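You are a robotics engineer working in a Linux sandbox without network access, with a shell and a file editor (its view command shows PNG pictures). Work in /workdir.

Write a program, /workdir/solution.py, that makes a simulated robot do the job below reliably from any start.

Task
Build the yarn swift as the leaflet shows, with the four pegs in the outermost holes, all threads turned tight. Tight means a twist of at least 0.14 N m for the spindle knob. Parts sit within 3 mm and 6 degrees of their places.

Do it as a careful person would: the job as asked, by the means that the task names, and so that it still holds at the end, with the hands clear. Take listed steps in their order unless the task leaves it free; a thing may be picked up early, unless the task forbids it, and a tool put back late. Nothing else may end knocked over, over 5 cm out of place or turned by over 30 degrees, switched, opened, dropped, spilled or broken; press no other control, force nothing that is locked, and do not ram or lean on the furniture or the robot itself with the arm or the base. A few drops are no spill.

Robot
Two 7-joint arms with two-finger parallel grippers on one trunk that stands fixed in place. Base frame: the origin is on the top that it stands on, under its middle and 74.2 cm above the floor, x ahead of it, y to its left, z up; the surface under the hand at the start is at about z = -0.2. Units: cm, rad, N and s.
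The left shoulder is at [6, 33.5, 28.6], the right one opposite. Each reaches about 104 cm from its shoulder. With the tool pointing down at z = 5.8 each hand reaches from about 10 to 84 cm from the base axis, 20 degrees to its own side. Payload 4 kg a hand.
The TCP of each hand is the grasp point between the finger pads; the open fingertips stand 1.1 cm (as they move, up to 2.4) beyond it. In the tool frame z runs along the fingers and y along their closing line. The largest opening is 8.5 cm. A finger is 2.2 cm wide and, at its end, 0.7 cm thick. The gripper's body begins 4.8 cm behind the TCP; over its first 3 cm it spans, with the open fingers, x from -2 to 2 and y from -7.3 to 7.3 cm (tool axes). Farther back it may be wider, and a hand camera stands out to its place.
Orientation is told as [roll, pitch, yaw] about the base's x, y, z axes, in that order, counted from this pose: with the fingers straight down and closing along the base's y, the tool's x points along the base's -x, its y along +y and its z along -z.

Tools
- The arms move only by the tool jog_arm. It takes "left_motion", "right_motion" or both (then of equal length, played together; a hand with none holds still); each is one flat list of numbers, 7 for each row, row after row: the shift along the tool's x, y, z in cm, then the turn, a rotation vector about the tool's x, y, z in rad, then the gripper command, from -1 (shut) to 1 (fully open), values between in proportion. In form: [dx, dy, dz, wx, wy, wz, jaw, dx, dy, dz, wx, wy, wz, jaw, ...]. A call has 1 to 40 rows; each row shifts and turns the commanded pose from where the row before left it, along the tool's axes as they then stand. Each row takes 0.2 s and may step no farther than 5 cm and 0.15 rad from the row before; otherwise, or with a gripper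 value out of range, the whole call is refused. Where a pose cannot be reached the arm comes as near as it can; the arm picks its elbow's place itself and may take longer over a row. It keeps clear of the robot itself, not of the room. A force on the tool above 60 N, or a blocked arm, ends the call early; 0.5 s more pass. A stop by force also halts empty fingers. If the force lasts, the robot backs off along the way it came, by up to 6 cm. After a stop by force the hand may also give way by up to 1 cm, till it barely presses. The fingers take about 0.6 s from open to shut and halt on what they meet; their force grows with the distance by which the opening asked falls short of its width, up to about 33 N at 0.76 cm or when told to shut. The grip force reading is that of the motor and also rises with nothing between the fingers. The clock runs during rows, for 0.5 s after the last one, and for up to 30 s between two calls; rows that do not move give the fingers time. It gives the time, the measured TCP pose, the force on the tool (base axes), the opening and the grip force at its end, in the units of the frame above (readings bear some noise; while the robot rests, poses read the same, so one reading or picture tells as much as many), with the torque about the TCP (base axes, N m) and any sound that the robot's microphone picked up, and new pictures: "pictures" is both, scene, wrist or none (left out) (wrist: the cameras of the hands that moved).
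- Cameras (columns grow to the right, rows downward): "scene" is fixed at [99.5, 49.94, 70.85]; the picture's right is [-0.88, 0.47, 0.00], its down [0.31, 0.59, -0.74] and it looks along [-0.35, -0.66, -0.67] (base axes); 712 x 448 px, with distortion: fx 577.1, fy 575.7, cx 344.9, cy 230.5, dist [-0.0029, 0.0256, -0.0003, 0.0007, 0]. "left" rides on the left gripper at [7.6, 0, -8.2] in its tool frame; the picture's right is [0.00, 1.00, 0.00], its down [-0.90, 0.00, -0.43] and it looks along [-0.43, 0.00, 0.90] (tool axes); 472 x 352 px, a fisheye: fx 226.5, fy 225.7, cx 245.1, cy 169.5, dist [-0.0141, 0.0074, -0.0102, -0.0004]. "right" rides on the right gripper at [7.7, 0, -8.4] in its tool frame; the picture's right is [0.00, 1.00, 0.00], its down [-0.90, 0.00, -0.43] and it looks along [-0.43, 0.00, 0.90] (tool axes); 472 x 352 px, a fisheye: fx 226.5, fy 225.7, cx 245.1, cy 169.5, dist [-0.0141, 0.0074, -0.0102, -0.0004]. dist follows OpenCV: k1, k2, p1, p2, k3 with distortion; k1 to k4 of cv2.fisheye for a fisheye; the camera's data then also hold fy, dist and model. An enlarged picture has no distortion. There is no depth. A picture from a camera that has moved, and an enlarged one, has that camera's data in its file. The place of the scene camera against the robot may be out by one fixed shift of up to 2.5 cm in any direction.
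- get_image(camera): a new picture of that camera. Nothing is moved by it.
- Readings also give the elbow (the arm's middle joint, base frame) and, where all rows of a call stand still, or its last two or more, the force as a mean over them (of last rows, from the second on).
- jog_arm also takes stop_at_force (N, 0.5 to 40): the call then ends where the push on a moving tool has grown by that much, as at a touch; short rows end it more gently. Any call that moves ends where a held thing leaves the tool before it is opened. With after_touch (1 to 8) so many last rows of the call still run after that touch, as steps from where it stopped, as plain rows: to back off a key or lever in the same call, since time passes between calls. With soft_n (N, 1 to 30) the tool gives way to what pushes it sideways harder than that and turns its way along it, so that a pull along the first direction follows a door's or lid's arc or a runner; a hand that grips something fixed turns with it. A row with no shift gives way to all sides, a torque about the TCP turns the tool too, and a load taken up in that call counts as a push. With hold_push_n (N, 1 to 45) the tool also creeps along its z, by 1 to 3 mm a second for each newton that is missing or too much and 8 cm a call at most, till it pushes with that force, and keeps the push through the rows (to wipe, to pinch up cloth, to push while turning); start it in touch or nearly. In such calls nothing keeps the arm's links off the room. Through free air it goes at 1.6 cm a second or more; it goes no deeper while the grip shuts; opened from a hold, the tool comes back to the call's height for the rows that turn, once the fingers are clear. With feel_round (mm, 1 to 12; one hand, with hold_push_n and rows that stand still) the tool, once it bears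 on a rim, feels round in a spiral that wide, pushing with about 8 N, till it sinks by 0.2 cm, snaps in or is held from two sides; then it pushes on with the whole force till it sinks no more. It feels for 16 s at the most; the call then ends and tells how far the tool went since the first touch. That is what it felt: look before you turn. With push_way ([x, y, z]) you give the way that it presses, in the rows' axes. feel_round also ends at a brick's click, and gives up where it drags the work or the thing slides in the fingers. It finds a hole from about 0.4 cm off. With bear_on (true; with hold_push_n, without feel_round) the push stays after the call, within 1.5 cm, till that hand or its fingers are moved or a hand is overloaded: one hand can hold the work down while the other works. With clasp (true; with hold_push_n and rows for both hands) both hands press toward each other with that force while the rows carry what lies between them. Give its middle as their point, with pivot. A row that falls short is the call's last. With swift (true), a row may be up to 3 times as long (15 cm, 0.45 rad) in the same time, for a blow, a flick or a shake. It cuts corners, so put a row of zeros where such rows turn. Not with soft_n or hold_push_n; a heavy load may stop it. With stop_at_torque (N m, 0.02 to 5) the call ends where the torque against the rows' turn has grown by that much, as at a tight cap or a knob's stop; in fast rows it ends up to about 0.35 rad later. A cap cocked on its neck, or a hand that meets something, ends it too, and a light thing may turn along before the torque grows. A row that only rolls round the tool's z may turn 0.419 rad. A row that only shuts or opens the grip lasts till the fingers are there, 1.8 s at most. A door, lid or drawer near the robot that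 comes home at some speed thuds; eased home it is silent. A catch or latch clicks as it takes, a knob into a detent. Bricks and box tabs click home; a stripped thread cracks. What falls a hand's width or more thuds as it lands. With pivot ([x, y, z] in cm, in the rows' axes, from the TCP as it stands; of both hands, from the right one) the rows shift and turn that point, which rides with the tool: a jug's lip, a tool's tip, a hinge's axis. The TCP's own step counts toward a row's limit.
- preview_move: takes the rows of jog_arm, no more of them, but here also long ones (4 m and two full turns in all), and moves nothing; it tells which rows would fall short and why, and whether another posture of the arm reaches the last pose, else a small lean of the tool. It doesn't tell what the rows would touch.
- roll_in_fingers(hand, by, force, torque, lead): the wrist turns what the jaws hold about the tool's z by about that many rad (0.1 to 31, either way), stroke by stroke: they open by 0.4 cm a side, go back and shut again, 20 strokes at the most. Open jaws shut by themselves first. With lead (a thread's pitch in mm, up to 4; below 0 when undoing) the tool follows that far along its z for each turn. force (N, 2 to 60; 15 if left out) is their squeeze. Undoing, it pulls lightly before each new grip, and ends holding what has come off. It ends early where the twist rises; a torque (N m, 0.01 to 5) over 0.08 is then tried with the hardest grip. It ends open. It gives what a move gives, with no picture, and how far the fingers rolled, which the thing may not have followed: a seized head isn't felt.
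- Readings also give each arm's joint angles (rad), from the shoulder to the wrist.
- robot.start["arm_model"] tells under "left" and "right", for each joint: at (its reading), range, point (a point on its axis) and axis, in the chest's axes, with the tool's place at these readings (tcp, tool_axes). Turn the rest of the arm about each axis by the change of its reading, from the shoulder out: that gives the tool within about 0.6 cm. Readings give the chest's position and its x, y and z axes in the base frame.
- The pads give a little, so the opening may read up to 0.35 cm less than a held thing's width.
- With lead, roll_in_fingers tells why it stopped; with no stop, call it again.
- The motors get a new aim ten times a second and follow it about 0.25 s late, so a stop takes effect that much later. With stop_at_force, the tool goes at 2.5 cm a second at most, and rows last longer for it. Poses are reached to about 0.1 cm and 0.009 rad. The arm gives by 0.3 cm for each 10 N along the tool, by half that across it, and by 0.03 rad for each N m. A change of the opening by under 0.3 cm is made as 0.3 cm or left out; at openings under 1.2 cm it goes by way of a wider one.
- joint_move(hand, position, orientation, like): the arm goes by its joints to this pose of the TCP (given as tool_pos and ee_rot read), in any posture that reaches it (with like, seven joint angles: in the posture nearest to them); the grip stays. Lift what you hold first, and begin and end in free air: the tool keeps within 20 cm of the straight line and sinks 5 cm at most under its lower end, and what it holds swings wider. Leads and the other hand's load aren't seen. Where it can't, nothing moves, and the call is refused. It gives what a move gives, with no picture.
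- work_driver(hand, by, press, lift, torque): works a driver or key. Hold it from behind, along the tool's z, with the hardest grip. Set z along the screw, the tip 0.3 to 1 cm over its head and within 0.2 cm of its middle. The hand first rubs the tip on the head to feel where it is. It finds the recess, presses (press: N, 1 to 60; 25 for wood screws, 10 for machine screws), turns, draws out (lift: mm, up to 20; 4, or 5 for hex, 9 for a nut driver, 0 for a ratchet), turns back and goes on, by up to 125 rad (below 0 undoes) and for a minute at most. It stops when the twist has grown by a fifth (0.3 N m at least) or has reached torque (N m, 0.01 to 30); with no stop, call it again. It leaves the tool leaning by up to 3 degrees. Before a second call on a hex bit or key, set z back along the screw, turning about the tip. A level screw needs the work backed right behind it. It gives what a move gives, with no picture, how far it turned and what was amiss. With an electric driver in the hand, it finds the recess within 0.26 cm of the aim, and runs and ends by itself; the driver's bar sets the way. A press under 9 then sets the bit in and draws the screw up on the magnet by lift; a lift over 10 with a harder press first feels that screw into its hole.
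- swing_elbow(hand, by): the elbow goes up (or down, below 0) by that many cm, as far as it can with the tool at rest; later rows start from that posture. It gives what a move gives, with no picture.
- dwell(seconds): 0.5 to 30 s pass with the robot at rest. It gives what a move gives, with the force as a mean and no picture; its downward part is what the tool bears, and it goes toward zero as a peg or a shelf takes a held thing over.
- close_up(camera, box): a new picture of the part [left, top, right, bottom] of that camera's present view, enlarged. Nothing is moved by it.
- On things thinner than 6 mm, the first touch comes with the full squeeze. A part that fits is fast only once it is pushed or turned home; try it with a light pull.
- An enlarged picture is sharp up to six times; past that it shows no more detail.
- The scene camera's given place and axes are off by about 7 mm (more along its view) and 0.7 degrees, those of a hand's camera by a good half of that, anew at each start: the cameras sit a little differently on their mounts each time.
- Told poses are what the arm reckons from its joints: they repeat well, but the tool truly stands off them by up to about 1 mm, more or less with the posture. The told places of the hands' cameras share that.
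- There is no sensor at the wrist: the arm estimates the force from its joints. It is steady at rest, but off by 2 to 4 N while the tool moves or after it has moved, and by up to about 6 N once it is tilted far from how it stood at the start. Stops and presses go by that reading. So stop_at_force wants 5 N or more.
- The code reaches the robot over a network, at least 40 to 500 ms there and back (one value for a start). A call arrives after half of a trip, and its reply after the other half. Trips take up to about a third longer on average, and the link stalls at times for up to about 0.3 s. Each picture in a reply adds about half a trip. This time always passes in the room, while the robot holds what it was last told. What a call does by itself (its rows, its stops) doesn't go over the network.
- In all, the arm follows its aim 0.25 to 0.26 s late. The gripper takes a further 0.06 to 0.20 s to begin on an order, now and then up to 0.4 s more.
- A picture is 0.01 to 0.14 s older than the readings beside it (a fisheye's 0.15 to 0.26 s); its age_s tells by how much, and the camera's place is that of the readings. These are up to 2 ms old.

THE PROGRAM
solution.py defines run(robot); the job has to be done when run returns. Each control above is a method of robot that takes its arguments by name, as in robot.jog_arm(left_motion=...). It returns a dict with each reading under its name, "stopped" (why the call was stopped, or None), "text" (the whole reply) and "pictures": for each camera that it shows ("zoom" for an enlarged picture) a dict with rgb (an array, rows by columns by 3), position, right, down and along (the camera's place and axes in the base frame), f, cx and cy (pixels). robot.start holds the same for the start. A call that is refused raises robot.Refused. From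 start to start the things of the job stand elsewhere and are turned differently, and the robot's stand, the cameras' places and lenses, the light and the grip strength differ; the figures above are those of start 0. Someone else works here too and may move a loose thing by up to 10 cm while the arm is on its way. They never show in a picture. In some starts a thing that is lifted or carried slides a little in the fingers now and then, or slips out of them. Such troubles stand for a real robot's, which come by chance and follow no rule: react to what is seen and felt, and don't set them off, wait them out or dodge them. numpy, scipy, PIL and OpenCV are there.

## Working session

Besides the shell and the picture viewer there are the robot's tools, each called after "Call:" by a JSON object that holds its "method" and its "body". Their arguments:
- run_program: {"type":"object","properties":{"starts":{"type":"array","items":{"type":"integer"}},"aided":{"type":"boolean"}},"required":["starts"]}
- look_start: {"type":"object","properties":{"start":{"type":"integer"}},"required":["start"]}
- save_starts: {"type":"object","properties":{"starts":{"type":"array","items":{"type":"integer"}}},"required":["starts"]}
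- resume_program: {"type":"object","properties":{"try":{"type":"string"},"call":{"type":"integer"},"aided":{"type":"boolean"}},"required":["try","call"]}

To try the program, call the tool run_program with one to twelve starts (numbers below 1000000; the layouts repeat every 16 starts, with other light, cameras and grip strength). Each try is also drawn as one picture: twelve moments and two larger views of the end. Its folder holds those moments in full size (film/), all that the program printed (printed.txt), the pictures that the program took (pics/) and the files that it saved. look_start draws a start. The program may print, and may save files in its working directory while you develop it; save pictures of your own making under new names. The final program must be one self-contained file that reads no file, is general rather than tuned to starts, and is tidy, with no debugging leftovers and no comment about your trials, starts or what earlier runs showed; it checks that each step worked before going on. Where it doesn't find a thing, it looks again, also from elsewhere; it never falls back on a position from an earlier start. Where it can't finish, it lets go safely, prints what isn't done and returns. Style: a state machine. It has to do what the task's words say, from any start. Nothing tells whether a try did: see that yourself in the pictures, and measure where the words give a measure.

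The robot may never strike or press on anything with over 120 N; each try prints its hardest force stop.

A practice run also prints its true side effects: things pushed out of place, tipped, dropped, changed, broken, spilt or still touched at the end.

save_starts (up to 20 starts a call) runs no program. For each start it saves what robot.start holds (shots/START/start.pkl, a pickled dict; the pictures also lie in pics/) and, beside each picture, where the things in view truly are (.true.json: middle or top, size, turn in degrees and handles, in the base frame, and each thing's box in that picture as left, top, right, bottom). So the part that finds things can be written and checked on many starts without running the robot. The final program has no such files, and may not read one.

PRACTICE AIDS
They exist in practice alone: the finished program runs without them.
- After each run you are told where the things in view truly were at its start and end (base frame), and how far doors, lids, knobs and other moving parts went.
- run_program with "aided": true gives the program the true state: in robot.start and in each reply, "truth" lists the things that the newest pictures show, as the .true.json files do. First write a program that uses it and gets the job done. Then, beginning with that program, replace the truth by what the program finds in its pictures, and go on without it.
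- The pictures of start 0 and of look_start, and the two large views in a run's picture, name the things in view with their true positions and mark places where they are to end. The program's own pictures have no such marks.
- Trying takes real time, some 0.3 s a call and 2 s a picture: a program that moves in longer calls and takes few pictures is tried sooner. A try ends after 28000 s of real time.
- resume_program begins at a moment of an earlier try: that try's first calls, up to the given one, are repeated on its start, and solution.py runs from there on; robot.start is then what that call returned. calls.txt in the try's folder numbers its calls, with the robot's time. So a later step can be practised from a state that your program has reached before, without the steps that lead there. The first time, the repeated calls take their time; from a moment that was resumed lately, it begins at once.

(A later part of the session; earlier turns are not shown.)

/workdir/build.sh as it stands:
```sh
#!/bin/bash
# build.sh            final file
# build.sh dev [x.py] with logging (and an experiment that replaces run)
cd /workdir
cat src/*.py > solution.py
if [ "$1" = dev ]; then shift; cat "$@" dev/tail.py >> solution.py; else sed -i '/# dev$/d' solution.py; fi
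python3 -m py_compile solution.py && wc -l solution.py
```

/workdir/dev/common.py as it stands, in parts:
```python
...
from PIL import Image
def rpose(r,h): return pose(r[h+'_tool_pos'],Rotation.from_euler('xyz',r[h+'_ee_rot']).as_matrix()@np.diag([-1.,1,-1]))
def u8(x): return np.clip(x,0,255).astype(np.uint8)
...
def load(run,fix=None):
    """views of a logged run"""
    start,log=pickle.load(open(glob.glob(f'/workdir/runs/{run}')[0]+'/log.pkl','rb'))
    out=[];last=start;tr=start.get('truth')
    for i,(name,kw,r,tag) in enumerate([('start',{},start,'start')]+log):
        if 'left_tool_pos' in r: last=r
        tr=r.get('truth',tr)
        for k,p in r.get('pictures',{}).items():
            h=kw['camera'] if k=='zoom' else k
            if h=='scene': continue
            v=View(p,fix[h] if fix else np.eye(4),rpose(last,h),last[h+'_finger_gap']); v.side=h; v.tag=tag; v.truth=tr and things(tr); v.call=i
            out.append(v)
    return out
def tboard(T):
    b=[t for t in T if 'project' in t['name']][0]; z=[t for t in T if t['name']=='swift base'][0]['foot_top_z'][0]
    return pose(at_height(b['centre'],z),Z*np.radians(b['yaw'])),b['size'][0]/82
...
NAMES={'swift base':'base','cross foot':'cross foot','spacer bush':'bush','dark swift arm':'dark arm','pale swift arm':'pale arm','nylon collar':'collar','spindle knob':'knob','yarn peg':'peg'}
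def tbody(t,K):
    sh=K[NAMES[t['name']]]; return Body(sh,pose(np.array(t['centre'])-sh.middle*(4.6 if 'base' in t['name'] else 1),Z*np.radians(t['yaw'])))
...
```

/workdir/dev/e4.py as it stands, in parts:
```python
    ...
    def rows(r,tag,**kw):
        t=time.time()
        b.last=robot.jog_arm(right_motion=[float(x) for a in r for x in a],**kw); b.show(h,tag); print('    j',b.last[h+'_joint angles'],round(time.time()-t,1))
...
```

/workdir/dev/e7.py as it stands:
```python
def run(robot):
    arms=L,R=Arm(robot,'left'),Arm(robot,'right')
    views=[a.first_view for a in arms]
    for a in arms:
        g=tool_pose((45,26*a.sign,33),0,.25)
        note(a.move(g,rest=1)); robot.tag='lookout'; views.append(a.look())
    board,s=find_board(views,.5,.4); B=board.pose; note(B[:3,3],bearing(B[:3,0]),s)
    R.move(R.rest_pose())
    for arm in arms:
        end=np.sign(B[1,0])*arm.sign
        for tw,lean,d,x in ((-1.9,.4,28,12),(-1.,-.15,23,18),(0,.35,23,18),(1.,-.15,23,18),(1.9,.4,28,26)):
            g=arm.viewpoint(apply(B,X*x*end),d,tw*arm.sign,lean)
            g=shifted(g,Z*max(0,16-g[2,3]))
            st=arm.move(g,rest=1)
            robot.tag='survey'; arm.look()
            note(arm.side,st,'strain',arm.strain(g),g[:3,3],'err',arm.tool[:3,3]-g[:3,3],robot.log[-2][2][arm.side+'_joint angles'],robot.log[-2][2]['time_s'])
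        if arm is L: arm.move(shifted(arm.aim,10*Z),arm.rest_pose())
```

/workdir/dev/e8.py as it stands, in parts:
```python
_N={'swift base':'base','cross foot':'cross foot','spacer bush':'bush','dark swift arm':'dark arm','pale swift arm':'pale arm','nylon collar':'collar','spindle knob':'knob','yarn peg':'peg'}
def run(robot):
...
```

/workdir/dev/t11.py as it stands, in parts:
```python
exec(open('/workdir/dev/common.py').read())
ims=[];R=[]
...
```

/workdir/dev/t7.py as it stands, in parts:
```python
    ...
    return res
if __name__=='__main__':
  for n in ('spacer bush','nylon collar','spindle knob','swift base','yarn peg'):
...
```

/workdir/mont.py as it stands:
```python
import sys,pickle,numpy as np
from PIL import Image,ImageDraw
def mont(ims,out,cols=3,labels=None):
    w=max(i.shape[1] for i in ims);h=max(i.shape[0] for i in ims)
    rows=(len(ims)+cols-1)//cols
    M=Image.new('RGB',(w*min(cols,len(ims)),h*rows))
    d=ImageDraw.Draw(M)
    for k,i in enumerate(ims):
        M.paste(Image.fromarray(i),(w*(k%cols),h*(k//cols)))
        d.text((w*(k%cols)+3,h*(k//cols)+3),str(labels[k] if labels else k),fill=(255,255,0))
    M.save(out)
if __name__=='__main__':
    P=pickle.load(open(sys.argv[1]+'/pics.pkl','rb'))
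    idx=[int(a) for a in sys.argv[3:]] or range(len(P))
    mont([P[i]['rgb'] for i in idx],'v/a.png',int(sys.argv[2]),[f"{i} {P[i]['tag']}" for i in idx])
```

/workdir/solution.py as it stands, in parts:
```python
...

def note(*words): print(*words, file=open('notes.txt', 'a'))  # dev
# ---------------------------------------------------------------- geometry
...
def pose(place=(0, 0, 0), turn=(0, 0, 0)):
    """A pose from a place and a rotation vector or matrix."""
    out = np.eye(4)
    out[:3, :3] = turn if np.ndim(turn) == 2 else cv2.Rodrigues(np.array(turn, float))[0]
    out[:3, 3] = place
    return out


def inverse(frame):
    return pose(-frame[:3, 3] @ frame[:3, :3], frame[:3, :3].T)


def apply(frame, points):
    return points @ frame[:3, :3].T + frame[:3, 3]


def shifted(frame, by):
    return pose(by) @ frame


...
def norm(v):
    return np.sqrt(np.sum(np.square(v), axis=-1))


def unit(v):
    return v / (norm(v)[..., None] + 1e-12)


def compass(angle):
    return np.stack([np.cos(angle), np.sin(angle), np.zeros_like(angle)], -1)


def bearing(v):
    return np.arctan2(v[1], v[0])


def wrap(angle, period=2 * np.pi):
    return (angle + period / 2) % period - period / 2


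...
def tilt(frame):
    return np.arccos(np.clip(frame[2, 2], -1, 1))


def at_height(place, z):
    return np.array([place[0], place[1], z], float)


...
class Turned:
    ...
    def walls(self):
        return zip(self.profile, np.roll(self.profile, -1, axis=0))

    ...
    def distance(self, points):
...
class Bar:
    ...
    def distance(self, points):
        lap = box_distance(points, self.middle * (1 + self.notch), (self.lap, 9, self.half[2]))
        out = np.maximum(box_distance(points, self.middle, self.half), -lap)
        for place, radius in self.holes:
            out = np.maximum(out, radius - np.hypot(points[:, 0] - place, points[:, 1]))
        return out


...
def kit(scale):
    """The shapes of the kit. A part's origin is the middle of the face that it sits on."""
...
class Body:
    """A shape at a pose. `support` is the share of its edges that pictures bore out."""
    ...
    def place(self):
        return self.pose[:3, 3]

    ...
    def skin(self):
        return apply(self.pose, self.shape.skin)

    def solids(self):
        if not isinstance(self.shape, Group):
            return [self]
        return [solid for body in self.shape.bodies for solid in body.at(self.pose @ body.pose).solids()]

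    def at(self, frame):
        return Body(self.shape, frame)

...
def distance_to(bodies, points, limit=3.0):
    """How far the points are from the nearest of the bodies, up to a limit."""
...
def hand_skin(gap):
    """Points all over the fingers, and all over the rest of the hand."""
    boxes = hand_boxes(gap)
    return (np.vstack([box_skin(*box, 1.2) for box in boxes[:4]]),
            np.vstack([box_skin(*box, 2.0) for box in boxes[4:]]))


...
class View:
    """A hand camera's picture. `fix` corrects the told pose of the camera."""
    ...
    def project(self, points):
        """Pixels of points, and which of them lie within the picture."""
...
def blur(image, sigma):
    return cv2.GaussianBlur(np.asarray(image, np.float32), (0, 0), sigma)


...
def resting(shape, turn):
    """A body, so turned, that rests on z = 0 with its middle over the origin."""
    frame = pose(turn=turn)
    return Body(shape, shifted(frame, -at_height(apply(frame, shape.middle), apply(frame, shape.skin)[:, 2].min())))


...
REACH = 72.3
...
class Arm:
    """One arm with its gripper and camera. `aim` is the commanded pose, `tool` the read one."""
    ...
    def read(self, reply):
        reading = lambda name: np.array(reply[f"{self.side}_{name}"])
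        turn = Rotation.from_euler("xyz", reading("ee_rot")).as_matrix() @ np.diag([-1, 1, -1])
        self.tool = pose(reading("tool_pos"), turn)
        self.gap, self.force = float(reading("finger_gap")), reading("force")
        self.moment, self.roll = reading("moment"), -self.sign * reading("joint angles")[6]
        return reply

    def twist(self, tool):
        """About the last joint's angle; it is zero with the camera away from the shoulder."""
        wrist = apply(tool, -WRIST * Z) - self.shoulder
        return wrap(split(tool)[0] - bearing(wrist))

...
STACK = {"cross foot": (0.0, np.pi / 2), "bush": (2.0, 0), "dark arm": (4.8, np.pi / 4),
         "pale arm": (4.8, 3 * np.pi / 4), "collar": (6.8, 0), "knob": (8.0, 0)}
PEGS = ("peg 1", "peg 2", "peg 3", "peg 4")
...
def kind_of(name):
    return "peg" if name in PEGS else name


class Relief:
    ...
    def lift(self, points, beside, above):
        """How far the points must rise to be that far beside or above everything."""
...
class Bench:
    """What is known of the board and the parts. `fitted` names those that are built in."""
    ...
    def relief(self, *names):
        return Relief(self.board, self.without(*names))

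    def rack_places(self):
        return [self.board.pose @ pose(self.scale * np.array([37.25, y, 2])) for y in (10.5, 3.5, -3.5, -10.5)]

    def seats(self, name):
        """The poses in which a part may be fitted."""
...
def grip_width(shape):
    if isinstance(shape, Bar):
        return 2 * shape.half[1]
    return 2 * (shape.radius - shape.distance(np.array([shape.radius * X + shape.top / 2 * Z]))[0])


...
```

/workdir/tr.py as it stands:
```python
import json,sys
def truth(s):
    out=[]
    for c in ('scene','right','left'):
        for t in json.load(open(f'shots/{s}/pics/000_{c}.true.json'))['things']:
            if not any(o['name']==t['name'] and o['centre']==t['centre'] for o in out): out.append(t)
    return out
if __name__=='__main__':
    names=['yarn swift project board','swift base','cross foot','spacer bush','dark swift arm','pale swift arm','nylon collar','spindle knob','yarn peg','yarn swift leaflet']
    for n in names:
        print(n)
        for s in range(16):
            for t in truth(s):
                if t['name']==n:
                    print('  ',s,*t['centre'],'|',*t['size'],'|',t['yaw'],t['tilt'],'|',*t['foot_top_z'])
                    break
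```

Call:
{"method": "run_program", "body": {"starts": [32,33,37,39,40,43,44,45], "aided": true}}

```text
start 32: the program crashed; ended at 54 s after 26 calls; force stops 0; side effects: none; picture: runs/018_start32/film.png
truly, at the start (base frame, cm): cross foot middle [76.2, -40.5, 1.6], turned 97.0 degrees; spacer bush middle [70.6, -10.2, 2.1], turned -25.0 degrees; dark swift arm middle [51.5, -20.7, 1.7], turned 90.0 degrees; pale swift arm middle [44.9, -25.6, 1.7], turned 94.0 degrees; nylon collar middle [68.0, -24.9, 1.2], turned -100.0 degrees; yarn peg middle [65.9, 24.7, 6.6], turned 93.0 degrees; yarn peg middle [59.1, 24.3, 6.6], turned 93.0 degrees; yarn peg middle [52.2, 23.9, 6.6], turned 93.0 degrees; yarn peg middle [45.4, 23.5, 6.6], turned 93.0 degrees; spindle knob middle [60.9, -38.3, 1.8], turned -6.0 degrees; yarn swift leaflet middle [24.7, -30.4, 12.9], turned 85.0 degrees; swift base middle [56.9, 2.5, 5.2], turned 93.0 degrees; yarn swift project board middle [57.8, -12.2, 1.2], turned 93.0 degrees; duster middle [36.9, 42.6, 1.3], its own corners [[42.8, 40.9, 1.0], [41.7, 49.1, -0.2], [29.2, 35.6, -0.2], [34.9, 28.7, 0.0]], 32% lying open
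truly, at the end (base frame, cm): cross foot middle [76.2, -40.5, 1.6], turned 97.0 degrees; spacer bush middle [70.6, -10.2, 2.1], turned -25.0 degrees; dark swift arm middle [51.5, -20.7, 1.7], turned 90.0 degrees; pale swift arm middle [44.9, -25.6, 1.7], turned 94.0 degrees; nylon collar middle [68.0, -24.9, 1.2], turned -100.0 degrees; yarn peg middle [65.9, 24.7, 6.6], turned 93.0 degrees; yarn peg middle [59.1, 24.3, 6.6], turned 93.0 degrees; yarn peg middle [52.2, 23.9, 6.6], turned 93.0 degrees; yarn peg middle [45.4, 23.5, 6.6], turned 93.0 degrees; spindle knob middle [60.9, -38.3, 1.8], turned -6.0 degrees; yarn swift project board middle [57.8, -12.2, 1.2], turned 93.0 degrees; duster middle [36.9, 42.6, 1.3], its own corners [[42.8, 40.9, 1.0], [41.7, 49.1, -0.2], [29.2, 35.6, -0.2], [34.9, 28.7, 0.0]], 32% lying open; yarn swift leaflet middle [24.7, -30.4, 12.9], turned 85.0 degrees; swift base middle [56.9, 2.5, 5.2], turned 93.0 degrees; purple band t-shirt middle [42.9, -72.7, 4.1], its own corners (two of the hem, then the upper outer ends) [[55.9, -71.9, 0.2], [42.2, -75.2, -0.1], [52.4, -59.8, -0.1], [51.1, -78.6, -0.1]], the middle of its top edge [29.9, -70.6, 0.3], 13% lying open
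real 63 cpu 16 calls 26 from 2509
Traceback (most recent call last):
  File "solution.py", line 1203, in run
    try: _run(L)
         ~~~~^^^
  File "solution.py", line 1171, in run
    V+=[c.overlook(p) for p in b.lookouts()[:3]]
                               ^^^^^^^^^^
AttributeError: 'Bench' object has no attribute 'lookouts'

start 33: the program crashed; ended at 55 s after 26 calls; force stops 0; side effects: none; picture: runs/018_start33/film.png
truly, at the start (base frame, cm): cross foot middle [69.9, -28.3, 1.2], turned 78.0 degrees; spacer bush middle [56.2, -13.5, 1.5], turned -63.0 degrees; dark swift arm middle [50.8, -20.2, 1.2], turned 86.0 degrees; pale swift arm middle [43.7, -19.7, 1.2], turned 86.0 degrees; nylon collar middle [56.9, -6.3, 0.7], turned -49.0 degrees; yarn peg middle [68.7, 32.6, 5.9], turned 86.0 degrees; yarn peg middle [62.1, 33.0, 5.9], turned 86.0 degrees; yarn peg middle [55.5, 33.5, 5.9], turned 86.0 degrees; yarn peg middle [49.0, 34.0, 5.9], turned 86.0 degrees; spindle knob middle [72.1, -11.0, 1.0], turned 67.0 degrees; yarn swift leaflet middle [23.3, -4.4, 12.8], turned 90.0 degrees; swift base middle [57.4, 12.4, 4.5], turned 86.0 degrees; yarn swift project board middle [56.4, -1.7, 0.7], turned 86.0 degrees
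truly, at the end (base frame, cm): cross foot middle [69.9, -28.3, 1.2], turned 78.0 degrees; spacer bush middle [56.2, -13.5, 1.5], turned -63.0 degrees; dark swift arm middle [50.8, -20.2, 1.2], turned 86.0 degrees; pale swift arm middle [43.7, -19.7, 1.2], turned 86.0 degrees; nylon collar middle [56.9, -6.3, 0.7], turned -49.0 degrees; yarn peg middle [68.7, 32.6, 5.9], turned 86.0 degrees; yarn peg middle [62.1, 33.0, 5.9], turned 86.0 degrees; yarn peg middle [55.5, 33.5, 5.9], turned 86.0 degrees; yarn peg middle [49.0, 34.0, 5.9], turned 86.0 degrees; spindle knob middle [72.1, -11.0, 1.0], turned 67.0 degrees; yarn swift project board middle [56.4, -1.7, 0.7], turned 86.0 degrees; duster middle [42.7, 55.3, 0.8], its own corners [[48.3, 52.9, 0.5], [48.3, 61.1, -0.7], [34.2, 49.4, -0.7], [38.9, 41.8, -0.5]], 32% lying open; yarn swift leaflet middle [23.3, -4.4, 12.8], turned 90.0 degrees; swift base middle [57.4, 12.4, 4.5], turned 86.0 degrees; purple band t-shirt middle [33.7, -59.8, 3.6], its own corners (two of the hem, then the upper outer ends) [[46.7, -60.7, -0.3], [32.7, -62.2, -0.6], [44.8, -48.3, -0.6], [41.1, -66.7, -0.6]], the middle of its top edge [21.1, -56.0, -0.2], 13% lying open
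real 70 cpu 23 calls 26 from 2481
Traceback (most recent call last):
  File "solution.py", line 1203, in run
    try: _run(L)
         ~~~~^^^
  File "solution.py", line 1171, in run
    V+=[c.overlook(p) for p in b.lookouts()[:3]]
                               ^^^^^^^^^^
AttributeError: 'Bench' object has no attribute 'lookouts'

start 37: the program crashed; ended at 68 s after 27 calls; force stops 0; side effects: none; picture: runs/018_start37/film.png
truly, at the start (base frame, cm): cross foot middle [69.6, -15.5, 1.4], turned 90.0 degrees; spacer bush middle [70.4, 7.2, 1.8], turned -141.0 degrees; dark swift arm middle [54.5, -10.1, 1.4], turned 90.0 degrees; pale swift arm middle [47.2, -10.1, 1.4], turned 90.0 degrees; nylon collar middle [64.2, 2.0, 0.9], turned -111.0 degrees; yarn peg middle [69.2, 45.6, 6.3], turned 90.0 degrees; yarn peg middle [62.4, 45.6, 6.3], turned 90.0 degrees; yarn peg middle [55.5, 45.6, 6.3], turned 90.0 degrees; yarn peg middle [48.7, 45.6, 6.3], turned 90.0 degrees; spindle knob middle [74.4, -1.9, 1.5], turned 146.0 degrees; yarn swift leaflet middle [23.0, -2.9, 12.8], turned 79.0 degrees; yarn swift project board middle [58.9, 9.4, 0.9], turned 90.0 degrees; swift base middle [58.9, 24.0, 4.9], turned 90.0 degrees; duster middle [41.4, 65.3, 0.9], its own corners [[47.1, 63.3, 0.7], [46.5, 71.4, -0.5], [33.3, 58.8, -0.5], [38.5, 51.6, -0.3]], 32% lying open
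truly, at the end (base frame, cm): cross foot middle [69.6, -15.5, 1.4], turned 90.0 degrees; spacer bush middle [70.4, 7.2, 1.8], turned -141.0 degrees; dark swift arm middle [54.5, -10.1, 1.4], turned 90.0 degrees; pale swift arm middle [47.2, -10.1, 1.4], turned 90.0 degrees; nylon collar middle [64.2, 2.0, 0.9], turned -111.0 degrees; yarn peg middle [69.2, 45.6, 6.3], turned 90.0 degrees; yarn peg middle [62.4, 45.6, 6.3], turned 90.0 degrees; yarn peg middle [55.5, 45.6, 6.3], turned 90.0 degrees; yarn peg middle [48.7, 45.6, 6.3], turned 90.0 degrees; spindle knob middle [74.4, -1.9, 1.5], turned 146.0 degrees; yarn swift project board middle [58.9, 9.4, 0.9], turned 90.0 degrees; yarn swift leaflet middle [23.0, -2.9, 12.8], turned 79.0 degrees; duster middle [41.4, 65.3, 0.9], its own corners [[47.1, 63.3, 0.7], [46.5, 71.4, -0.5], [33.3, 58.8, -0.5], [38.5, 51.6, -0.3]], 32% lying open; swift base middle [58.9, 24.0, 4.9], turned 90.0 degrees; purple band t-shirt middle [40.3, -50.1, 3.8], its own corners (two of the hem, then the upper outer ends) [[53.3, -50.2, -0.1], [39.5, -52.6, -0.4], [50.6, -37.9, -0.5], [48.2, -56.6, -0.5]], the middle of its top edge [27.4, -47.2, -0.1], 13% lying open
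real 66 cpu 11 calls 27 from 2492
Traceback (most recent call last):
  File "solution.py", line 1203, in run
    try: _run(L)
         ~~~~^^^
  File "solution.py", line 1171, in run
    V+=[c.overlook(p) for p in b.lookouts()[:3]]
                               ^^^^^^^^^^
AttributeError: 'Bench' object has no attribute 'lookouts'

start 39: the program crashed; ended at 57 s after 26 calls; force stops 0; side effects: none; picture: runs/018_start39/film.png
truly, at the start (base frame, cm): cross foot middle [75.1, -31.2, 1.4], turned -94.0 degrees; spacer bush middle [63.3, -13.3, 2.0], turned 15.0 degrees; dark swift arm middle [54.2, -26.5, 1.6], turned 95.0 degrees; pale swift arm middle [48.4, -32.0, 1.6], turned 91.0 degrees; nylon collar middle [65.9, -29.4, 1.1], turned 144.0 degrees; yarn peg middle [63.7, 27.9, 6.2], turned 95.0 degrees; yarn peg middle [57.2, 27.3, 6.2], turned 95.0 degrees; yarn peg middle [50.7, 26.8, 6.2], turned 95.0 degrees; yarn peg middle [44.2, 26.2, 6.2], turned 95.0 degrees; spindle knob middle [62.3, -8.2, 1.7], turned 2.0 degrees; yarn swift leaflet middle [26.5, -22.2, 13.4], turned 93.0 degrees; swift base middle [55.7, 6.4, 4.9], turned 95.0 degrees; yarn swift project board middle [56.8, -7.5, 1.1], turned 95.0 degrees
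truly, at the end (base frame, cm): cross foot middle [75.1, -31.2, 1.4], turned -94.0 degrees; spacer bush middle [63.3, -13.3, 2.0], turned 15.0 degrees; dark swift arm middle [54.2, -26.5, 1.6], turned 95.0 degrees; pale swift arm middle [48.4, -32.0, 1.6], turned 91.0 degrees; nylon collar middle [65.9, -29.4, 1.1], turned 144.0 degrees; yarn peg middle [63.7, 27.9, 6.2], turned 95.0 degrees; yarn peg middle [57.2, 27.3, 6.2], turned 95.0 degrees; yarn peg middle [50.7, 26.8, 6.2], turned 95.0 degrees; yarn peg middle [44.2, 26.2, 6.2], turned 95.0 degrees; spindle knob middle [62.3, -8.2, 1.7], turned 2.0 degrees; yarn swift project board middle [56.8, -7.5, 1.1], turned 95.0 degrees; yarn swift leaflet middle [26.5, -22.2, 13.4], turned 93.0 degrees; duster middle [34.6, 46.7, 1.2], its own corners [[40.5, 45.2, 0.9], [39.2, 53.2, -0.2], [27.1, 39.5, -0.2], [32.9, 32.8, 0.0]], 32% lying open; swift base middle [55.7, 6.4, 4.9], turned 95.0 degrees; purple band t-shirt middle [43.4, -68.4, 4.1], its own corners (two of the hem, then the upper outer ends) [[56.4, -67.4, 0.2], [42.8, -70.9, -0.1], [52.6, -55.3, -0.2], [51.8, -74.1, -0.2]], the middle of its top edge [30.4, -66.6, 0.2], 13% lying open
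real 60 cpu 12 calls 26 from 2480
Traceback (most recent call last):
  File "solution.py", line 1203, in run
    try: _run(L)
         ~~~~^^^
  File "solution.py", line 1171, in run
    V+=[c.overlook(p) for p in b.lookouts()[:3]]
                               ^^^^^^^^^^
AttributeError: 'Bench' object has no attribute 'lookouts'

start 40: the program crashed; ended at 51 s after 26 calls; force stops 0; side effects: none; picture: runs/018_start40/film.png
truly, at the start (base frame, cm): cross foot middle [76.6, -3.9, 0.6], turned -89.0 degrees; spacer bush middle [64.7, -0.4, 1.4], turned -126.0 degrees; dark swift arm middle [54.3, -22.2, 1.0], turned 91.0 degrees; pale swift arm middle [47.0, -10.8, 1.0], turned -94.0 degrees; nylon collar middle [62.7, -31.5, 0.5], turned 172.0 degrees; yarn peg middle [69.9, 36.3, 5.7], turned 90.0 degrees; yarn peg middle [63.3, 36.3, 5.7], turned 90.0 degrees; yarn peg middle [56.8, 36.3, 5.7], turned 90.0 degrees; yarn peg middle [50.3, 36.4, 5.7], turned 90.0 degrees; spindle knob middle [68.1, -11.0, 1.1], turned 73.0 degrees; yarn swift leaflet middle [27.4, -16.8, 12.7], turned 99.0 degrees; yarn swift project board middle [60.1, 1.7, 0.5], turned 90.0 degrees; swift base middle [60.1, 15.7, 4.4], turned 90.0 degrees
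truly, at the end (base frame, cm): cross foot middle [76.6, -3.9, 0.6], turned -89.0 degrees; spacer bush middle [64.7, -0.4, 1.4], turned -126.0 degrees; dark swift arm middle [54.3, -22.2, 1.0], turned 91.0 degrees; pale swift arm middle [47.0, -10.8, 1.0], turned -94.0 degrees; nylon collar middle [62.7, -31.5, 0.5], turned 172.0 degrees; yarn peg middle [69.9, 36.3, 5.7], turned 90.0 degrees; yarn peg middle [63.3, 36.3, 5.7], turned 90.0 degrees; yarn peg middle [56.8, 36.3, 5.7], turned 90.0 degrees; yarn peg middle [50.3, 36.4, 5.7], turned 90.0 degrees; spindle knob middle [68.1, -11.0, 1.1], turned 73.0 degrees; yarn swift project board middle [60.1, 1.7, 0.5], turned 90.0 degrees; yarn swift leaflet middle [27.4, -16.8, 12.7], turned 99.0 degrees; duster middle [42.5, 57.6, 0.6], its own corners [[48.2, 55.6, 0.4], [47.6, 63.8, -0.8], [34.4, 51.1, -0.8], [39.6, 43.9, -0.6]], 32% lying open; swift base middle [60.1, 15.7, 4.4], turned 90.0 degrees; purple band t-shirt middle [41.5, -57.8, 3.5], its own corners (two of the hem, then the upper outer ends) [[54.6, -57.9, -0.4], [40.7, -60.3, -0.7], [51.8, -45.6, -0.8], [49.4, -64.2, -0.8]], the middle of its top edge [28.7, -54.9, -0.4], 13% lying open
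real 61 cpu 17 calls 26 from 2472
Traceback (most recent call last):
  File "solution.py", line 1203, in run
    try: _run(L)
         ~~~~^^^
  File "solution.py", line 1171, in run
    V+=[c.overlook(p) for p in b.lookouts()[:3]]
                               ^^^^^^^^^^
AttributeError: 'Bench' object has no attribute 'lookouts'

start 43: the program crashed; ended at 54 s after 26 calls; force stops 0; side effects: wj amp knob on the floor; picture: runs/018_start43/film.png
truly, at the start (base frame, cm): cross foot middle [69.0, -27.5, 1.1], turned 95.0 degrees; spacer bush middle [63.3, -25.4, 1.5], turned 112.0 degrees; dark swift arm middle [50.7, -5.9, 1.1], turned -84.0 degrees; pale swift arm middle [46.4, -24.3, 1.1], turned 95.0 degrees; nylon collar middle [72.8, -15.0, 0.7], turned 158.0 degrees; yarn peg middle [62.8, 32.7, 6.0], turned 95.0 degrees; yarn peg middle [56.1, 32.1, 6.0], turned 95.0 degrees; yarn peg middle [49.4, 31.4, 6.0], turned 95.0 degrees; yarn peg middle [42.7, 30.8, 6.0], turned 95.0 degrees; spindle knob middle [61.3, -15.5, 1.2], turned 126.0 degrees; yarn swift leaflet middle [25.9, -23.8, 12.3], turned 103.0 degrees; swift base middle [54.8, 10.4, 4.6], turned 95.0 degrees; yarn swift project board middle [56.1, -4.0, 0.7], turned 95.0 degrees
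truly, at the end (base frame, cm): cross foot middle [69.0, -27.5, 1.1], turned 95.0 degrees; spacer bush middle [63.3, -25.4, 1.5], turned 112.0 degrees; dark swift arm middle [50.7, -5.9, 1.1], turned -84.0 degrees; pale swift arm middle [46.4, -24.3, 1.1], turned 95.0 degrees; nylon collar middle [72.8, -15.0, 0.7], turned 158.0 degrees; yarn peg middle [62.8, 32.7, 6.0], turned 95.0 degrees; yarn peg middle [56.1, 32.1, 6.0], turned 95.0 degrees; yarn peg middle [49.4, 31.4, 6.0], turned 95.0 degrees; yarn peg middle [42.7, 30.8, 6.0], turned 95.0 degrees; spindle knob middle [61.3, -15.5, 1.2], turned 126.0 degrees; yarn swift project board middle [56.1, -4.0, 0.7], turned 95.0 degrees; yarn swift leaflet middle [25.9, -23.8, 12.3], turned 103.0 degrees; duster middle [33.3, 50.0, 0.7], its own corners [[39.3, 48.5, 0.4], [37.9, 56.6, -0.7], [25.9, 42.7, -0.7], [31.8, 36.1, -0.5]], 32% lying open; swift base middle [54.8, 10.4, 4.6], turned 95.0 degrees; purple band t-shirt middle [43.3, -65.0, 3.6], its own corners (two of the hem, then the upper outer ends) [[56.3, -63.8, -0.3], [42.8, -67.5, -0.6], [52.4, -51.8, -0.7], [51.8, -70.6, -0.7]], the middle of its top edge [30.3, -63.3, -0.3], 13% lying open
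real 92 cpu 12 calls 26 from 2537
Traceback (most recent call last):
  File "solution.py", line 1203, in run
    try: _run(L)
         ~~~~^^^
  File "solution.py", line 1171, in run
    V+=[c.overlook(p) for p in b.lookouts()[:3]]
                               ^^^^^^^^^^
AttributeError: 'Bench' object has no attribute 'lookouts'

start 44: the program crashed; ended at 51 s after 26 calls; force stops 0; side effects: none; picture: runs/018_start44/film.png
truly, at the start (base frame, cm): cross foot middle [72.8, -4.4, 1.0], turned 91.0 degrees; spacer bush middle [70.8, 11.7, 1.8], turned 38.0 degrees; dark swift arm middle [65.3, 2.8, 1.4], turned 93.0 degrees; pale swift arm middle [45.0, -1.9, 1.4], turned 85.0 degrees; nylon collar middle [59.9, -8.4, 0.9], turned 32.0 degrees; yarn peg middle [65.4, 45.3, 6.1], turned 91.0 degrees; yarn peg middle [58.8, 45.2, 6.1], turned 91.0 degrees; yarn peg middle [52.2, 45.1, 6.1], turned 91.0 degrees; yarn peg middle [45.7, 45.0, 6.1], turned 91.0 degrees; spindle knob middle [53.0, -18.4, 1.5], turned -148.0 degrees; purple band t-shirt middle [38.2, -49.5, 3.9], its own corners (two of the hem, then the upper outer ends) [[51.2, -49.4, 0.0], [37.4, -52.0, -0.3], [48.3, -37.1, -0.4], [46.2, -55.8, -0.4]], the middle of its top edge [25.3, -46.8, 0.0], 13% lying open; swift base middle [55.8, 24.3, 4.8], turned 91.0 degrees; folded purple t-shirt middle [54.4, -79.9, 2.5], turned 92.0 degrees; folded purple t-shirt middle [53.8, -79.1, 0.4], turned 89.0 degrees; yarn swift project board middle [56.0, 10.2, 0.9], turned 91.0 degrees; duster middle [37.6, 66.0, 1.0], its own corners [[43.4, 64.0, 0.8], [42.8, 72.1, -0.4], [29.7, 59.3, -0.4], [35.0, 52.2, -0.2]], 32% lying open
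truly, at the end (base frame, cm): cross foot middle [72.8, -4.4, 1.0], turned 91.0 degrees; spacer bush middle [70.8, 11.7, 1.8], turned 38.0 degrees; dark swift arm middle [65.3, 2.8, 1.4], turned 93.0 degrees; pale swift arm middle [45.0, -1.9, 1.4], turned 85.0 degrees; nylon collar middle [59.9, -8.4, 0.9], turned 32.0 degrees; yarn peg middle [65.4, 45.3, 6.1], turned 91.0 degrees; yarn peg middle [58.8, 45.2, 6.1], turned 91.0 degrees; yarn peg middle [52.2, 45.1, 6.1], turned 91.0 degrees; yarn peg middle [45.7, 45.0, 6.1], turned 91.0 degrees; spindle knob middle [53.0, -18.4, 1.5], turned -148.0 degrees; yarn swift project board middle [56.0, 10.2, 0.9], turned 91.0 degrees; yarn swift leaflet middle [22.1, 0.6, 12.3], turned 73.0 degrees; duster middle [37.6, 66.0, 1.0], its own corners [[43.4, 64.0, 0.8], [42.8, 72.1, -0.4], [29.7, 59.3, -0.4], [35.0, 52.2, -0.2]], 32% lying open; swift base middle [55.8, 24.3, 4.8], turned 91.0 degrees; purple band t-shirt middle [38.2, -49.5, 3.9], its own corners (two of the hem, then the upper outer ends) [[51.2, -49.4, 0.0], [37.4, -52.0, -0.3], [48.3, -37.1, -0.4], [46.2, -55.8, -0.4]], the middle of its top edge [25.3, -46.8, 0.0], 13% lying open
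real 60 cpu 15 calls 26 from 2516
Traceback (most recent call last):
  File "solution.py", line 1203, in run
    try: _run(L)
         ~~~~^^^
  File "solution.py", line 1171, in run
    V+=[c.overlook(p) for p in b.lookouts()[:3]]
                               ^^^^^^^^^^
AttributeError: 'Bench' object has no attribute 'lookouts'

start 45: the program crashed; ended at 57 s after 26 calls; force stops 0; side effects: none; picture: runs/018_start45/film.png
truly, at the start (base frame, cm): cross foot middle [66.9, -27.3, 1.4], turned 81.0 degrees; spacer bush middle [75.4, -10.2, 1.0], turned -83.0 degrees; dark swift arm middle [52.6, -16.5, 1.4], turned 88.0 degrees; pale swift arm middle [45.6, -16.2, 1.4], turned 88.0 degrees; nylon collar middle [62.1, 0.4, 0.9], turned 119.0 degrees; yarn peg middle [68.5, 36.2, 6.1], turned 88.0 degrees; yarn peg middle [62.0, 36.5, 6.1], turned 88.0 degrees; yarn peg middle [55.5, 36.7, 6.1], turned 88.0 degrees; yarn peg middle [49.0, 36.9, 6.1], turned 88.0 degrees; spindle knob middle [59.9, -15.4, 1.5], turned -94.0 degrees; swift base middle [58.0, 15.9, 4.7], turned 88.0 degrees; yarn swift leaflet middle [22.1, -4.1, 13.1], turned 101.0 degrees; yarn swift project board middle [57.5, 2.0, 0.9], turned 88.0 degrees; duster middle [41.9, 58.5, 1.0], its own corners [[47.6, 56.3, 0.8], [47.3, 64.4, -0.4], [33.6, 52.3, -0.4], [38.6, 44.9, -0.2]], 32% lying open
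truly, at the end (base frame, cm): cross foot middle [66.9, -27.3, 1.4], turned 81.0 degrees; spacer bush middle [75.4, -10.2, 1.0], turned -83.0 degrees; dark swift arm middle [52.6, -16.5, 1.4], turned 88.0 degrees; pale swift arm middle [45.6, -16.2, 1.4], turned 88.0 degrees; nylon collar middle [62.1, 0.4, 0.9], turned 119.0 degrees; yarn peg middle [68.5, 36.2, 6.1], turned 88.0 degrees; yarn peg middle [62.0, 36.5, 6.1], turned 88.0 degrees; yarn peg middle [55.5, 36.7, 6.1], turned 88.0 degrees; yarn peg middle [49.0, 36.9, 6.1], turned 88.0 degrees; spindle knob middle [59.9, -15.4, 1.5], turned -94.0 degrees; yarn swift project board middle [57.5, 2.0, 0.9], turned 88.0 degrees; duster middle [41.9, 58.5, 1.0], its own corners [[47.6, 56.3, 0.8], [47.3, 64.4, -0.4], [33.6, 52.3, -0.4], [38.6, 44.9, -0.2]], 32% lying open; yarn swift leaflet middle [22.1, -4.1, 13.1], turned 101.0 degrees; swift base middle [58.0, 15.9, 4.7], turned 88.0 degrees; purple band t-shirt middle [36.8, -56.8, 3.9], its own corners (two of the hem, then the upper outer ends) [[49.9, -57.4, 0.0], [35.9, -59.3, -0.3], [47.5, -45.0, -0.4], [44.5, -63.5, -0.4]], the middle of its top edge [24.1, -53.5, 0.0], 13% lying open
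real 58 cpu 11 calls 26 from 2501
Traceback (most recent call last):
  File "solution.py", line 1203, in run
    try: _run(L)
         ~~~~^^^
  File "solution.py", line 1171, in run
    V+=[c.overlook(p) for p in b.lookouts()[:3]]
                               ^^^^^^^^^^
AttributeError: 'Bench' object has no attribute 'lookouts'
```

```bash
cd /workdir && sed -i 's/b.lookouts()/c.lookouts()/' dev/e8.py && cat > dev/mock.py <<'E'
"""Crude local stand-in for the robot: python3 dev/mock.py LAYOUT [slip chance] [seed]; runs /workdir/solution.py in /tmp/mock"""
exec(open('/workdir/dev/common.py').read())
import os,runpy
COL={'base':(205,130,100),'cross foot':(205,135,105),'bush':(120,95,85),'dark arm':(120,95,82),'pale arm':(245,220,160),'collar':(240,240,238),'knob':(225,205,120),'peg':(160,95,55),'board':(215,180,110)}
def boxq(lo,hi):
    out=[]
    for ax in range(3):
        u,v=(ax+1)%3,(ax+2)%3
        U=np.linspace(lo[u],hi[u],int((hi[u]-lo[u])/1.3)+2); W=np.linspace(lo[v],hi[v],int((hi[v]-lo[v])/1.3)+2)
        for side,c in((-1,lo[ax]),(1,hi[ax])):
            for i in range(len(U)-1):
                for j in range(len(W)-1):
                    q=np.zeros((4,3)); q[:,ax]=c; q[:,u]=U[[i,i+1,i+1,i]]; q[:,v]=W[[j,j,j+1,j+1]]; out.append((q[::side],1,0))
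    return out
@lru_cache(None)
def mesh(sh):
    out=[]; A=compass(np.linspace(0,2*np.pi,33))
    if isinstance(sh,Turned):
        for a,b in sh.walls():
            if a[0]==b[0]==0: continue
            P=np.linspace(a,b,int(norm(b-a)/1.)+2)
            for p,q in zip(P,P[1:]): out+=[(np.array([p[0]*A[i]+p[1]*Z,p[0]*A[i+1]+p[1]*Z,q[0]*A[i+1]+q[1]*Z,q[0]*A[i]+q[1]*Z]),.3 if q[1]<p[1] else 1,0) for i in range(32)]
    elif isinstance(sh,Bar):
        x,y,z=sh.half; out=boxq((-x,-y,0),(-sh.lap,y,2*z))+boxq((sh.lap,-y,0),(x,y,2*z))+[(q,.85 if sh.notch>0 else 1,0) for q,_,_ in boxq((-sh.lap,-y,z*(sh.notch<0)),(sh.lap,y,z+z*(sh.notch<0)))]
        for p,r in sh.holes:
            c=p*X+Z*(z if not p and sh.notch>0 else 2*z); out+=[(np.array([c,c+r*A[i],c+r*A[i+2],c+r*A[i+4]]),.2,.9) for i in range(0,32,4)]
    else: out=boxq(sh.middle-sh.half,sh.middle+sh.half)
    return [np.array(c) for c in zip(*out)]
class Mock:
    class Refused(Exception): pass
    def __init__(s,st,slip,seed):
        s.rng=np.random.default_rng(seed); s.slip=slip
        s.start=pickle.load(open(f'/workdir/shots/{st}/start.pkl','rb')); s.T=truth(st); s.B,s.s=tboard(s.T); s.K=kit(s.s)
        s.b=b=Bench(Body(s.K['board'],s.B),s.s); s.P=b.parts
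        for t in s.T:
            if t['name'] in NAMES and 'peg' not in t['name']:
                n=NAMES[t['name']]; body=tbody(t,b.kit)
                if t['tilt']>5: body=body.at(pose(t['centre'],pose(turn=s.B[:3,0]*np.radians(t['tilt']))[:3,:3]@(body.pose[:3,:3] if 'foot' in n else s.B[:3,:3]))@pose(-body.shape.middle))
                else: body=body.at(pose(at_height(t['centre'],s.B[2,3]),Z*np.radians(t['yaw'])))
                s.P[n]=body
        for n,f in zip(PEGS,b.rack_places()): s.P[n]=Body(b.kit['peg'],f)
        s.A={h:Arm(s,h) for h in('left','right')}; s.held={}; s.t=0; s.turned=0; s.cam={h:dict(s.start['pictures'][h]) for h in s.A}
        n=s.rng.normal(size=(500,1000)); s.tex=1+.25*blur(n,2)+.4*blur(n,8)
        s.start=dict(s.start,pictures={h:s.pic(h) for h in s.A},truth=s.T); s.last=None; s.mz=0
    def pic(s,h,box=None):
        a=s.A[h]; C=a.tool@a.mount; p=dict(s.cam[h]); H,W=352,472
        if box:
            d=(np.array([box[0]+box[2],box[1]+box[3]])/2-(p['cx'],p['cy']))/p['f']; C=C@pose(turn=(-d[1],d[0],0)); H=W
            f=236/np.tan((box[2]-box[0])/2/p['f']); p=dict(f=f,cx=236,cy=236)
        p.update(position=C[:3,3],right=C[:3,0],down=C[:3,1],along=C[:3,2],rgb=np.zeros((H,W,3),np.uint8))
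        if not box: p['dist']=[0,0,0,0]
        v=View(p,np.eye(4),a.tool,a.gap); d=(np.dstack(np.meshgrid(np.arange(W),np.arange(H)))-v.centre)/v.focal
        r=norm(d)+1e-9; ray=np.dstack([d,np.ones((H,W)) if box else r/np.tan(r)]); L=inverse(s.B)@C; ray=ray@L[:3,:3].T
        hit=L[:3,3]+ray*(L[2,3]/np.maximum(-ray[...,2],1e-3))[...,None]; e=(np.abs(hit[...,:2])-s.s*np.array([41,16.5])).max(-1)
        im=cv2.remap(s.tex,(hit[...,:2]*10+(500,250)).clip(-9,2000).astype(np.float32),None,1)[...,None]*np.array([95,115,130.])
        im[e>-.4]=COL['board']; im[e>0]=(150,125,90); im=u8(im); Q=[]
        for n,b in list(s.P.items())+[('board',s.b.board.solids()[1])]:
            for so in b.solids():
                q,k,bias=mesh(so.shape); q=apply(so.pose,q); N=unit(np.cross(q[:,2]-q[:,0],q[:,3]-q[:,1])); to=C[:3,3]-q.mean(1)
                ok=(np.sum(N*to,1)>0)&(unit(-to)@C[:3,2]>.45); col=np.array((190,190,195) if so.shape is s.b.kit['spindle'] else COL[kind_of(n)])*(k*(.62+.38*N[:,2]+.08*N[:,0]))[:,None]
                Q+=zip((bias-norm(to))[ok],(v.project(q[ok])[0]*16).astype(np.int32),col[ok].tolist())
        for _,q,c in sorted(Q,key=lambda x:x[0]): cv2.fillConvexPoly(im,q,c,cv2.LINE_8,4)
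        im[v.open_area==0]=40; p['rgb']=u8(blur(im,.8)+s.rng.normal(size=im.shape)*2); return p
    def reply(s,stopped=None):
        r={'stopped':stopped,'text':stopped or '','time_s':s.t,'pictures':{}}
        for h,a in s.A.items():
            r.update({h+'_tool_pos':a.tool[:3,3].copy(),h+'_ee_rot':Rotation.from_matrix(a.tool[:3,:3]@np.diag([-1,1,-1])).as_euler('xyz'),h+'_finger_gap':a.gap,h+'_force':np.zeros(3),h+'_moment':s.mz*Z,h+'_joint angles':[0]*6+[-a.sign*a.roll]})
        return r
    def get_image(s,camera): return {'pictures':{camera:s.pic(camera)}}
    def close_up(s,camera,box):
        assert 0<=box[0]<box[2]<=472 and 0<=box[1]<box[3]<=352
        return {'pictures':{'zoom':s.pic(camera,box)}}
    def dwell(s,seconds): assert .5<=seconds<=30; s.t+=seconds; return s.reply()
    def say(s,*w):
        if w!=s.last: print('  MOCK',round(s.t),*w)
        s.last=w
    def release(s,h):
        n,_=s.held.pop(h); b=s.P[n]; s.mz=0
        if n in STACK and norm((b.place-s.P['base'].place)[:2])<.25:
            seat=s.b.seats(n)[0]; s.P[n]=b.at(pose(seat[:3,3]+Z*(n=='knob')*.9*(1-s.turned/44),b.pose[:3,:3] if n=='dark arm' else seat[:3,:3])); return
        if n in PEGS and tilt(b.pose)<.1 and any(norm(b.place-f[:3,3])<1.3 for f in s.b.seats(n)+s.b.rack_places()):
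            s.P[n]=b.at(min(s.b.seats(n)+s.b.rack_places(),key=lambda f:norm(b.place-f[:3,3]))); return
        fall=b.skin[:,2].min()-s.B[2,3]; roll=round(tilt(b.pose)/(np.pi/2))*np.pi/2; yaw=bearing(b.pose[:3,2])+np.pi/2 if roll else bearing(b.pose[:3,0])
        if n in PEGS and not roll or fall>2 and n in('bush','knob'): roll=np.pi/2*(1 if n in PEGS else s.rng.integers(3)); yaw=s.rng.uniform(0,7)
        r=resting(b.shape,(pose(turn=yaw*Z)@pose(turn=roll*X))[:3,:3])
        for k in range(999):
            s.P[n]=r.at(shifted(r.pose,at_height(b.middle+s.rng.normal(size=3)*k*.1,s.B[2,3])))
            if s.b.relief(n).lift(s.P[n].skin,2. if fall>1 else .2,0)<.1: break
        s.say('laid',n,round(fall,1),round(roll,1))
    def jog_arm(s,stop_at_force=None,stop_at_torque=None,hold_push_n=None,**kw):
        h='left' if 'left_motion' in kw else 'right'; a=s.A[h]; rows=np.reshape(kw[h+'_motion'],(-1,7)); s.t+=.7
        assert 1<=len(rows)<=40 and norm(rows[:,:3]).max()<=5 and abs(rows[:,6]).max()<=1
        assert all(norm(r[3:6])<=(.15 if r[3] or r[4] else .419) for r in rows)
        for r in rows:
            s.t+=.2; old=a.tool; a.tool=a.tool@pose(r[:3],r[3:6]); a.roll+=wrap(a.twist(a.tool)-a.roll); want=(r[6]+1)*4.25
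            if abs(a.roll)>2.9: s.say('WRIST STOP',h)
            if norm(apply(a.tool,-31*Z)-a.shoulder)>73.5: s.say('OUT OF REACH',h)
            if h in s.held and want>a.gap: s.release(h)
            if h not in s.held:
                for n,b in s.P.items():
                    if n!='base' and want<grip_width(b.shape)<=a.gap and b.distance(apply(a.tool,np.array([[0,.5,1.8],[-.7,.5,2.2],[.7,.5,2.2]]))).min()<.1: s.held[h]=n,inverse(a.tool)@b.pose; want=grip_width(b.shape)
                a.gap=want
            n=s.held.get(h,[None])[0]; hand=apply(a.tool,np.vstack(hand_skin(round(a.gap,1)))); hit=None
            if n: s.P[n]=s.P[n].at(a.tool@s.held[h][1])
            on=n=='knob' and norm((s.P[n].place-s.P['base'].place)[:2])<.25
            for m,b in list(s.P.items())+[('board',s.b.board)]:
                if m!=n and distance_to([b],hand,.1).min()<-.1: hit='hand',m
                if n and m!=n and min(distance_to([b],s.P[n].skin,.1).min(),distance_to([s.P[n]],b.skin,.1).min())<-.13: hit=n,m
            if on and s.P[n].place[2]<s.B[2,3]+8*s.s+.9*(1-s.turned/44)-.15: hit=n,'thread'
            if on and abs(r[5])>.005 and not r[3]:
                s.turned+=r[5]
                if s.turned>44:
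                    s.turned=44; s.mz=.45
                    if stop_at_torque: return s.reply('torque')
            if hit and stop_at_force and r[:3]@a.tool[2,:3]<0:
                a.tool=old
                if n: s.P[n]=s.P[n].at(a.tool@s.held[h][1])
                s.say('touch',*hit); return s.reply('force')
            if hit: s.say('COLLISION',*hit)
            if n and not on and norm(r[:3])>.5 and s.rng.random()<s.slip: s.say('SLIP',n); s.release(h); a.gap=0.; return s.reply('the held thing left the tool')
        return s.reply()
if __name__=='__main__':
    a=sys.argv[1:]+['0','0']; m=Mock(int(a[0]),float(a[1]),int(a[2])); d=f'/tmp/mock{a[0]}'; os.makedirs(d,exist_ok=True); os.chdir(d); open('notes.txt','w')
    runpy.run_path('/workdir/solution.py')['run'](m)
    print(a[0],'t',round(m.t),'off:',{n:round(float(e),2) for n in list(STACK)+list(PEGS) for e in [min(norm(m.P[n].place-f[:3,3]) for f in m.b.seats(n))] if e>.2})
E
./build.sh dev dev/e8.py && python3 dev/mock.py 8 && cut -c1-250 /tmp/mock8/notes.txt
```

```text
1206 solution.py
real 44 cpu 69 calls 77 from 2672
8 t 114 off: {'cross foot': 25.42, 'bush': 16.85, 'dark arm': 38.6, 'pale arm': 13.54, 'collar': 47.69, 'knob': 28.85, 'peg 1': 30.55, 'peg 2': 31.69, 'peg 3': 34.05, 'peg 4': 37.42}
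[(0.21, 0.44), (0.21, 0.44), (0.14, 0.3), (0.14, 0.3)]
calib 1090 [-0.003 -0.009 -0.008] [-0.34   0.101 -0.064] 0.100184454945209 0.005631096420263049
calib 993 [ 0.006 -0.007 -0.004] [-0.262 -0.246  0.145] 0.10190240898576038 0.005197817617126788
[(0.19, 0.41), (0.19, 0.41), (0.12, 0.25), (0.13, 0.28)]
base [([0.0, -0.0, 0.2], 0.34), ([-5.8, -37.7, 0.0], 0.2), ([-6.0, -31.4, 0.0], 0.15), ([-5.9, -34.3, 0.0], 0.15)]
pale arm [([0.0, -0.0, 0.1], 0.62), ([0.1, 0.0, 0.1], 0.59), ([0.2, 2.8, 0.1], 0.41), ([0.2, 2.8, 0.1], 0.41), ([-0.2, -2.8, 0.1], 0.41)]
dark arm [([0.0, 0.0, 0.1], 0.56), ([0.0, 0.0, 0.1], 0.56), ([-0.0, 2.8, 0.0], 0.33), ([-0.0, 2.8, 0.0], 0.33), ([0.1, -2.8, 0.1], 0.33)]
cross foot [([-0.0, -0.0, 0.1], 0.59), ([-0.0, -0.0, 0.1], 0.59), ([0.2, -12.5, -0.0], 0.2), ([-0.4, 12.8, 0.6], 0.17), ([-0.0, -11.8, 0.1], 0.15)]
collar [([0.0, -0.0, 0.2], 0.44), ([0.0, -0.0, 0.2], 0.44), ([2.0, 31.1, 2.0], 0.2), ([5.3, 20.6, 1.9], 0.1), ([5.3, 20.6, 1.9], 0.09)]
bush [([0.0, 0.0, 0.1], 0.53), ([0.0, 0.0, 0.1], 0.53), ([3.6, -10.5, -0.0], 0.13), ([3.4, -10.6, -0.2], 0.12), ([-19.8, 6.3, -0.0], 0.06)]
knob [([-0.0, 0.0, 0.2], 0.58), ([-0.0, 0.0, 0.2], 0.58), ([-0.0, 0.0, 0.1], 0.38), ([7.2, 11.8, 1.6], 0.13), ([-25.0, -12.4, -0.3], 0.11)]
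```

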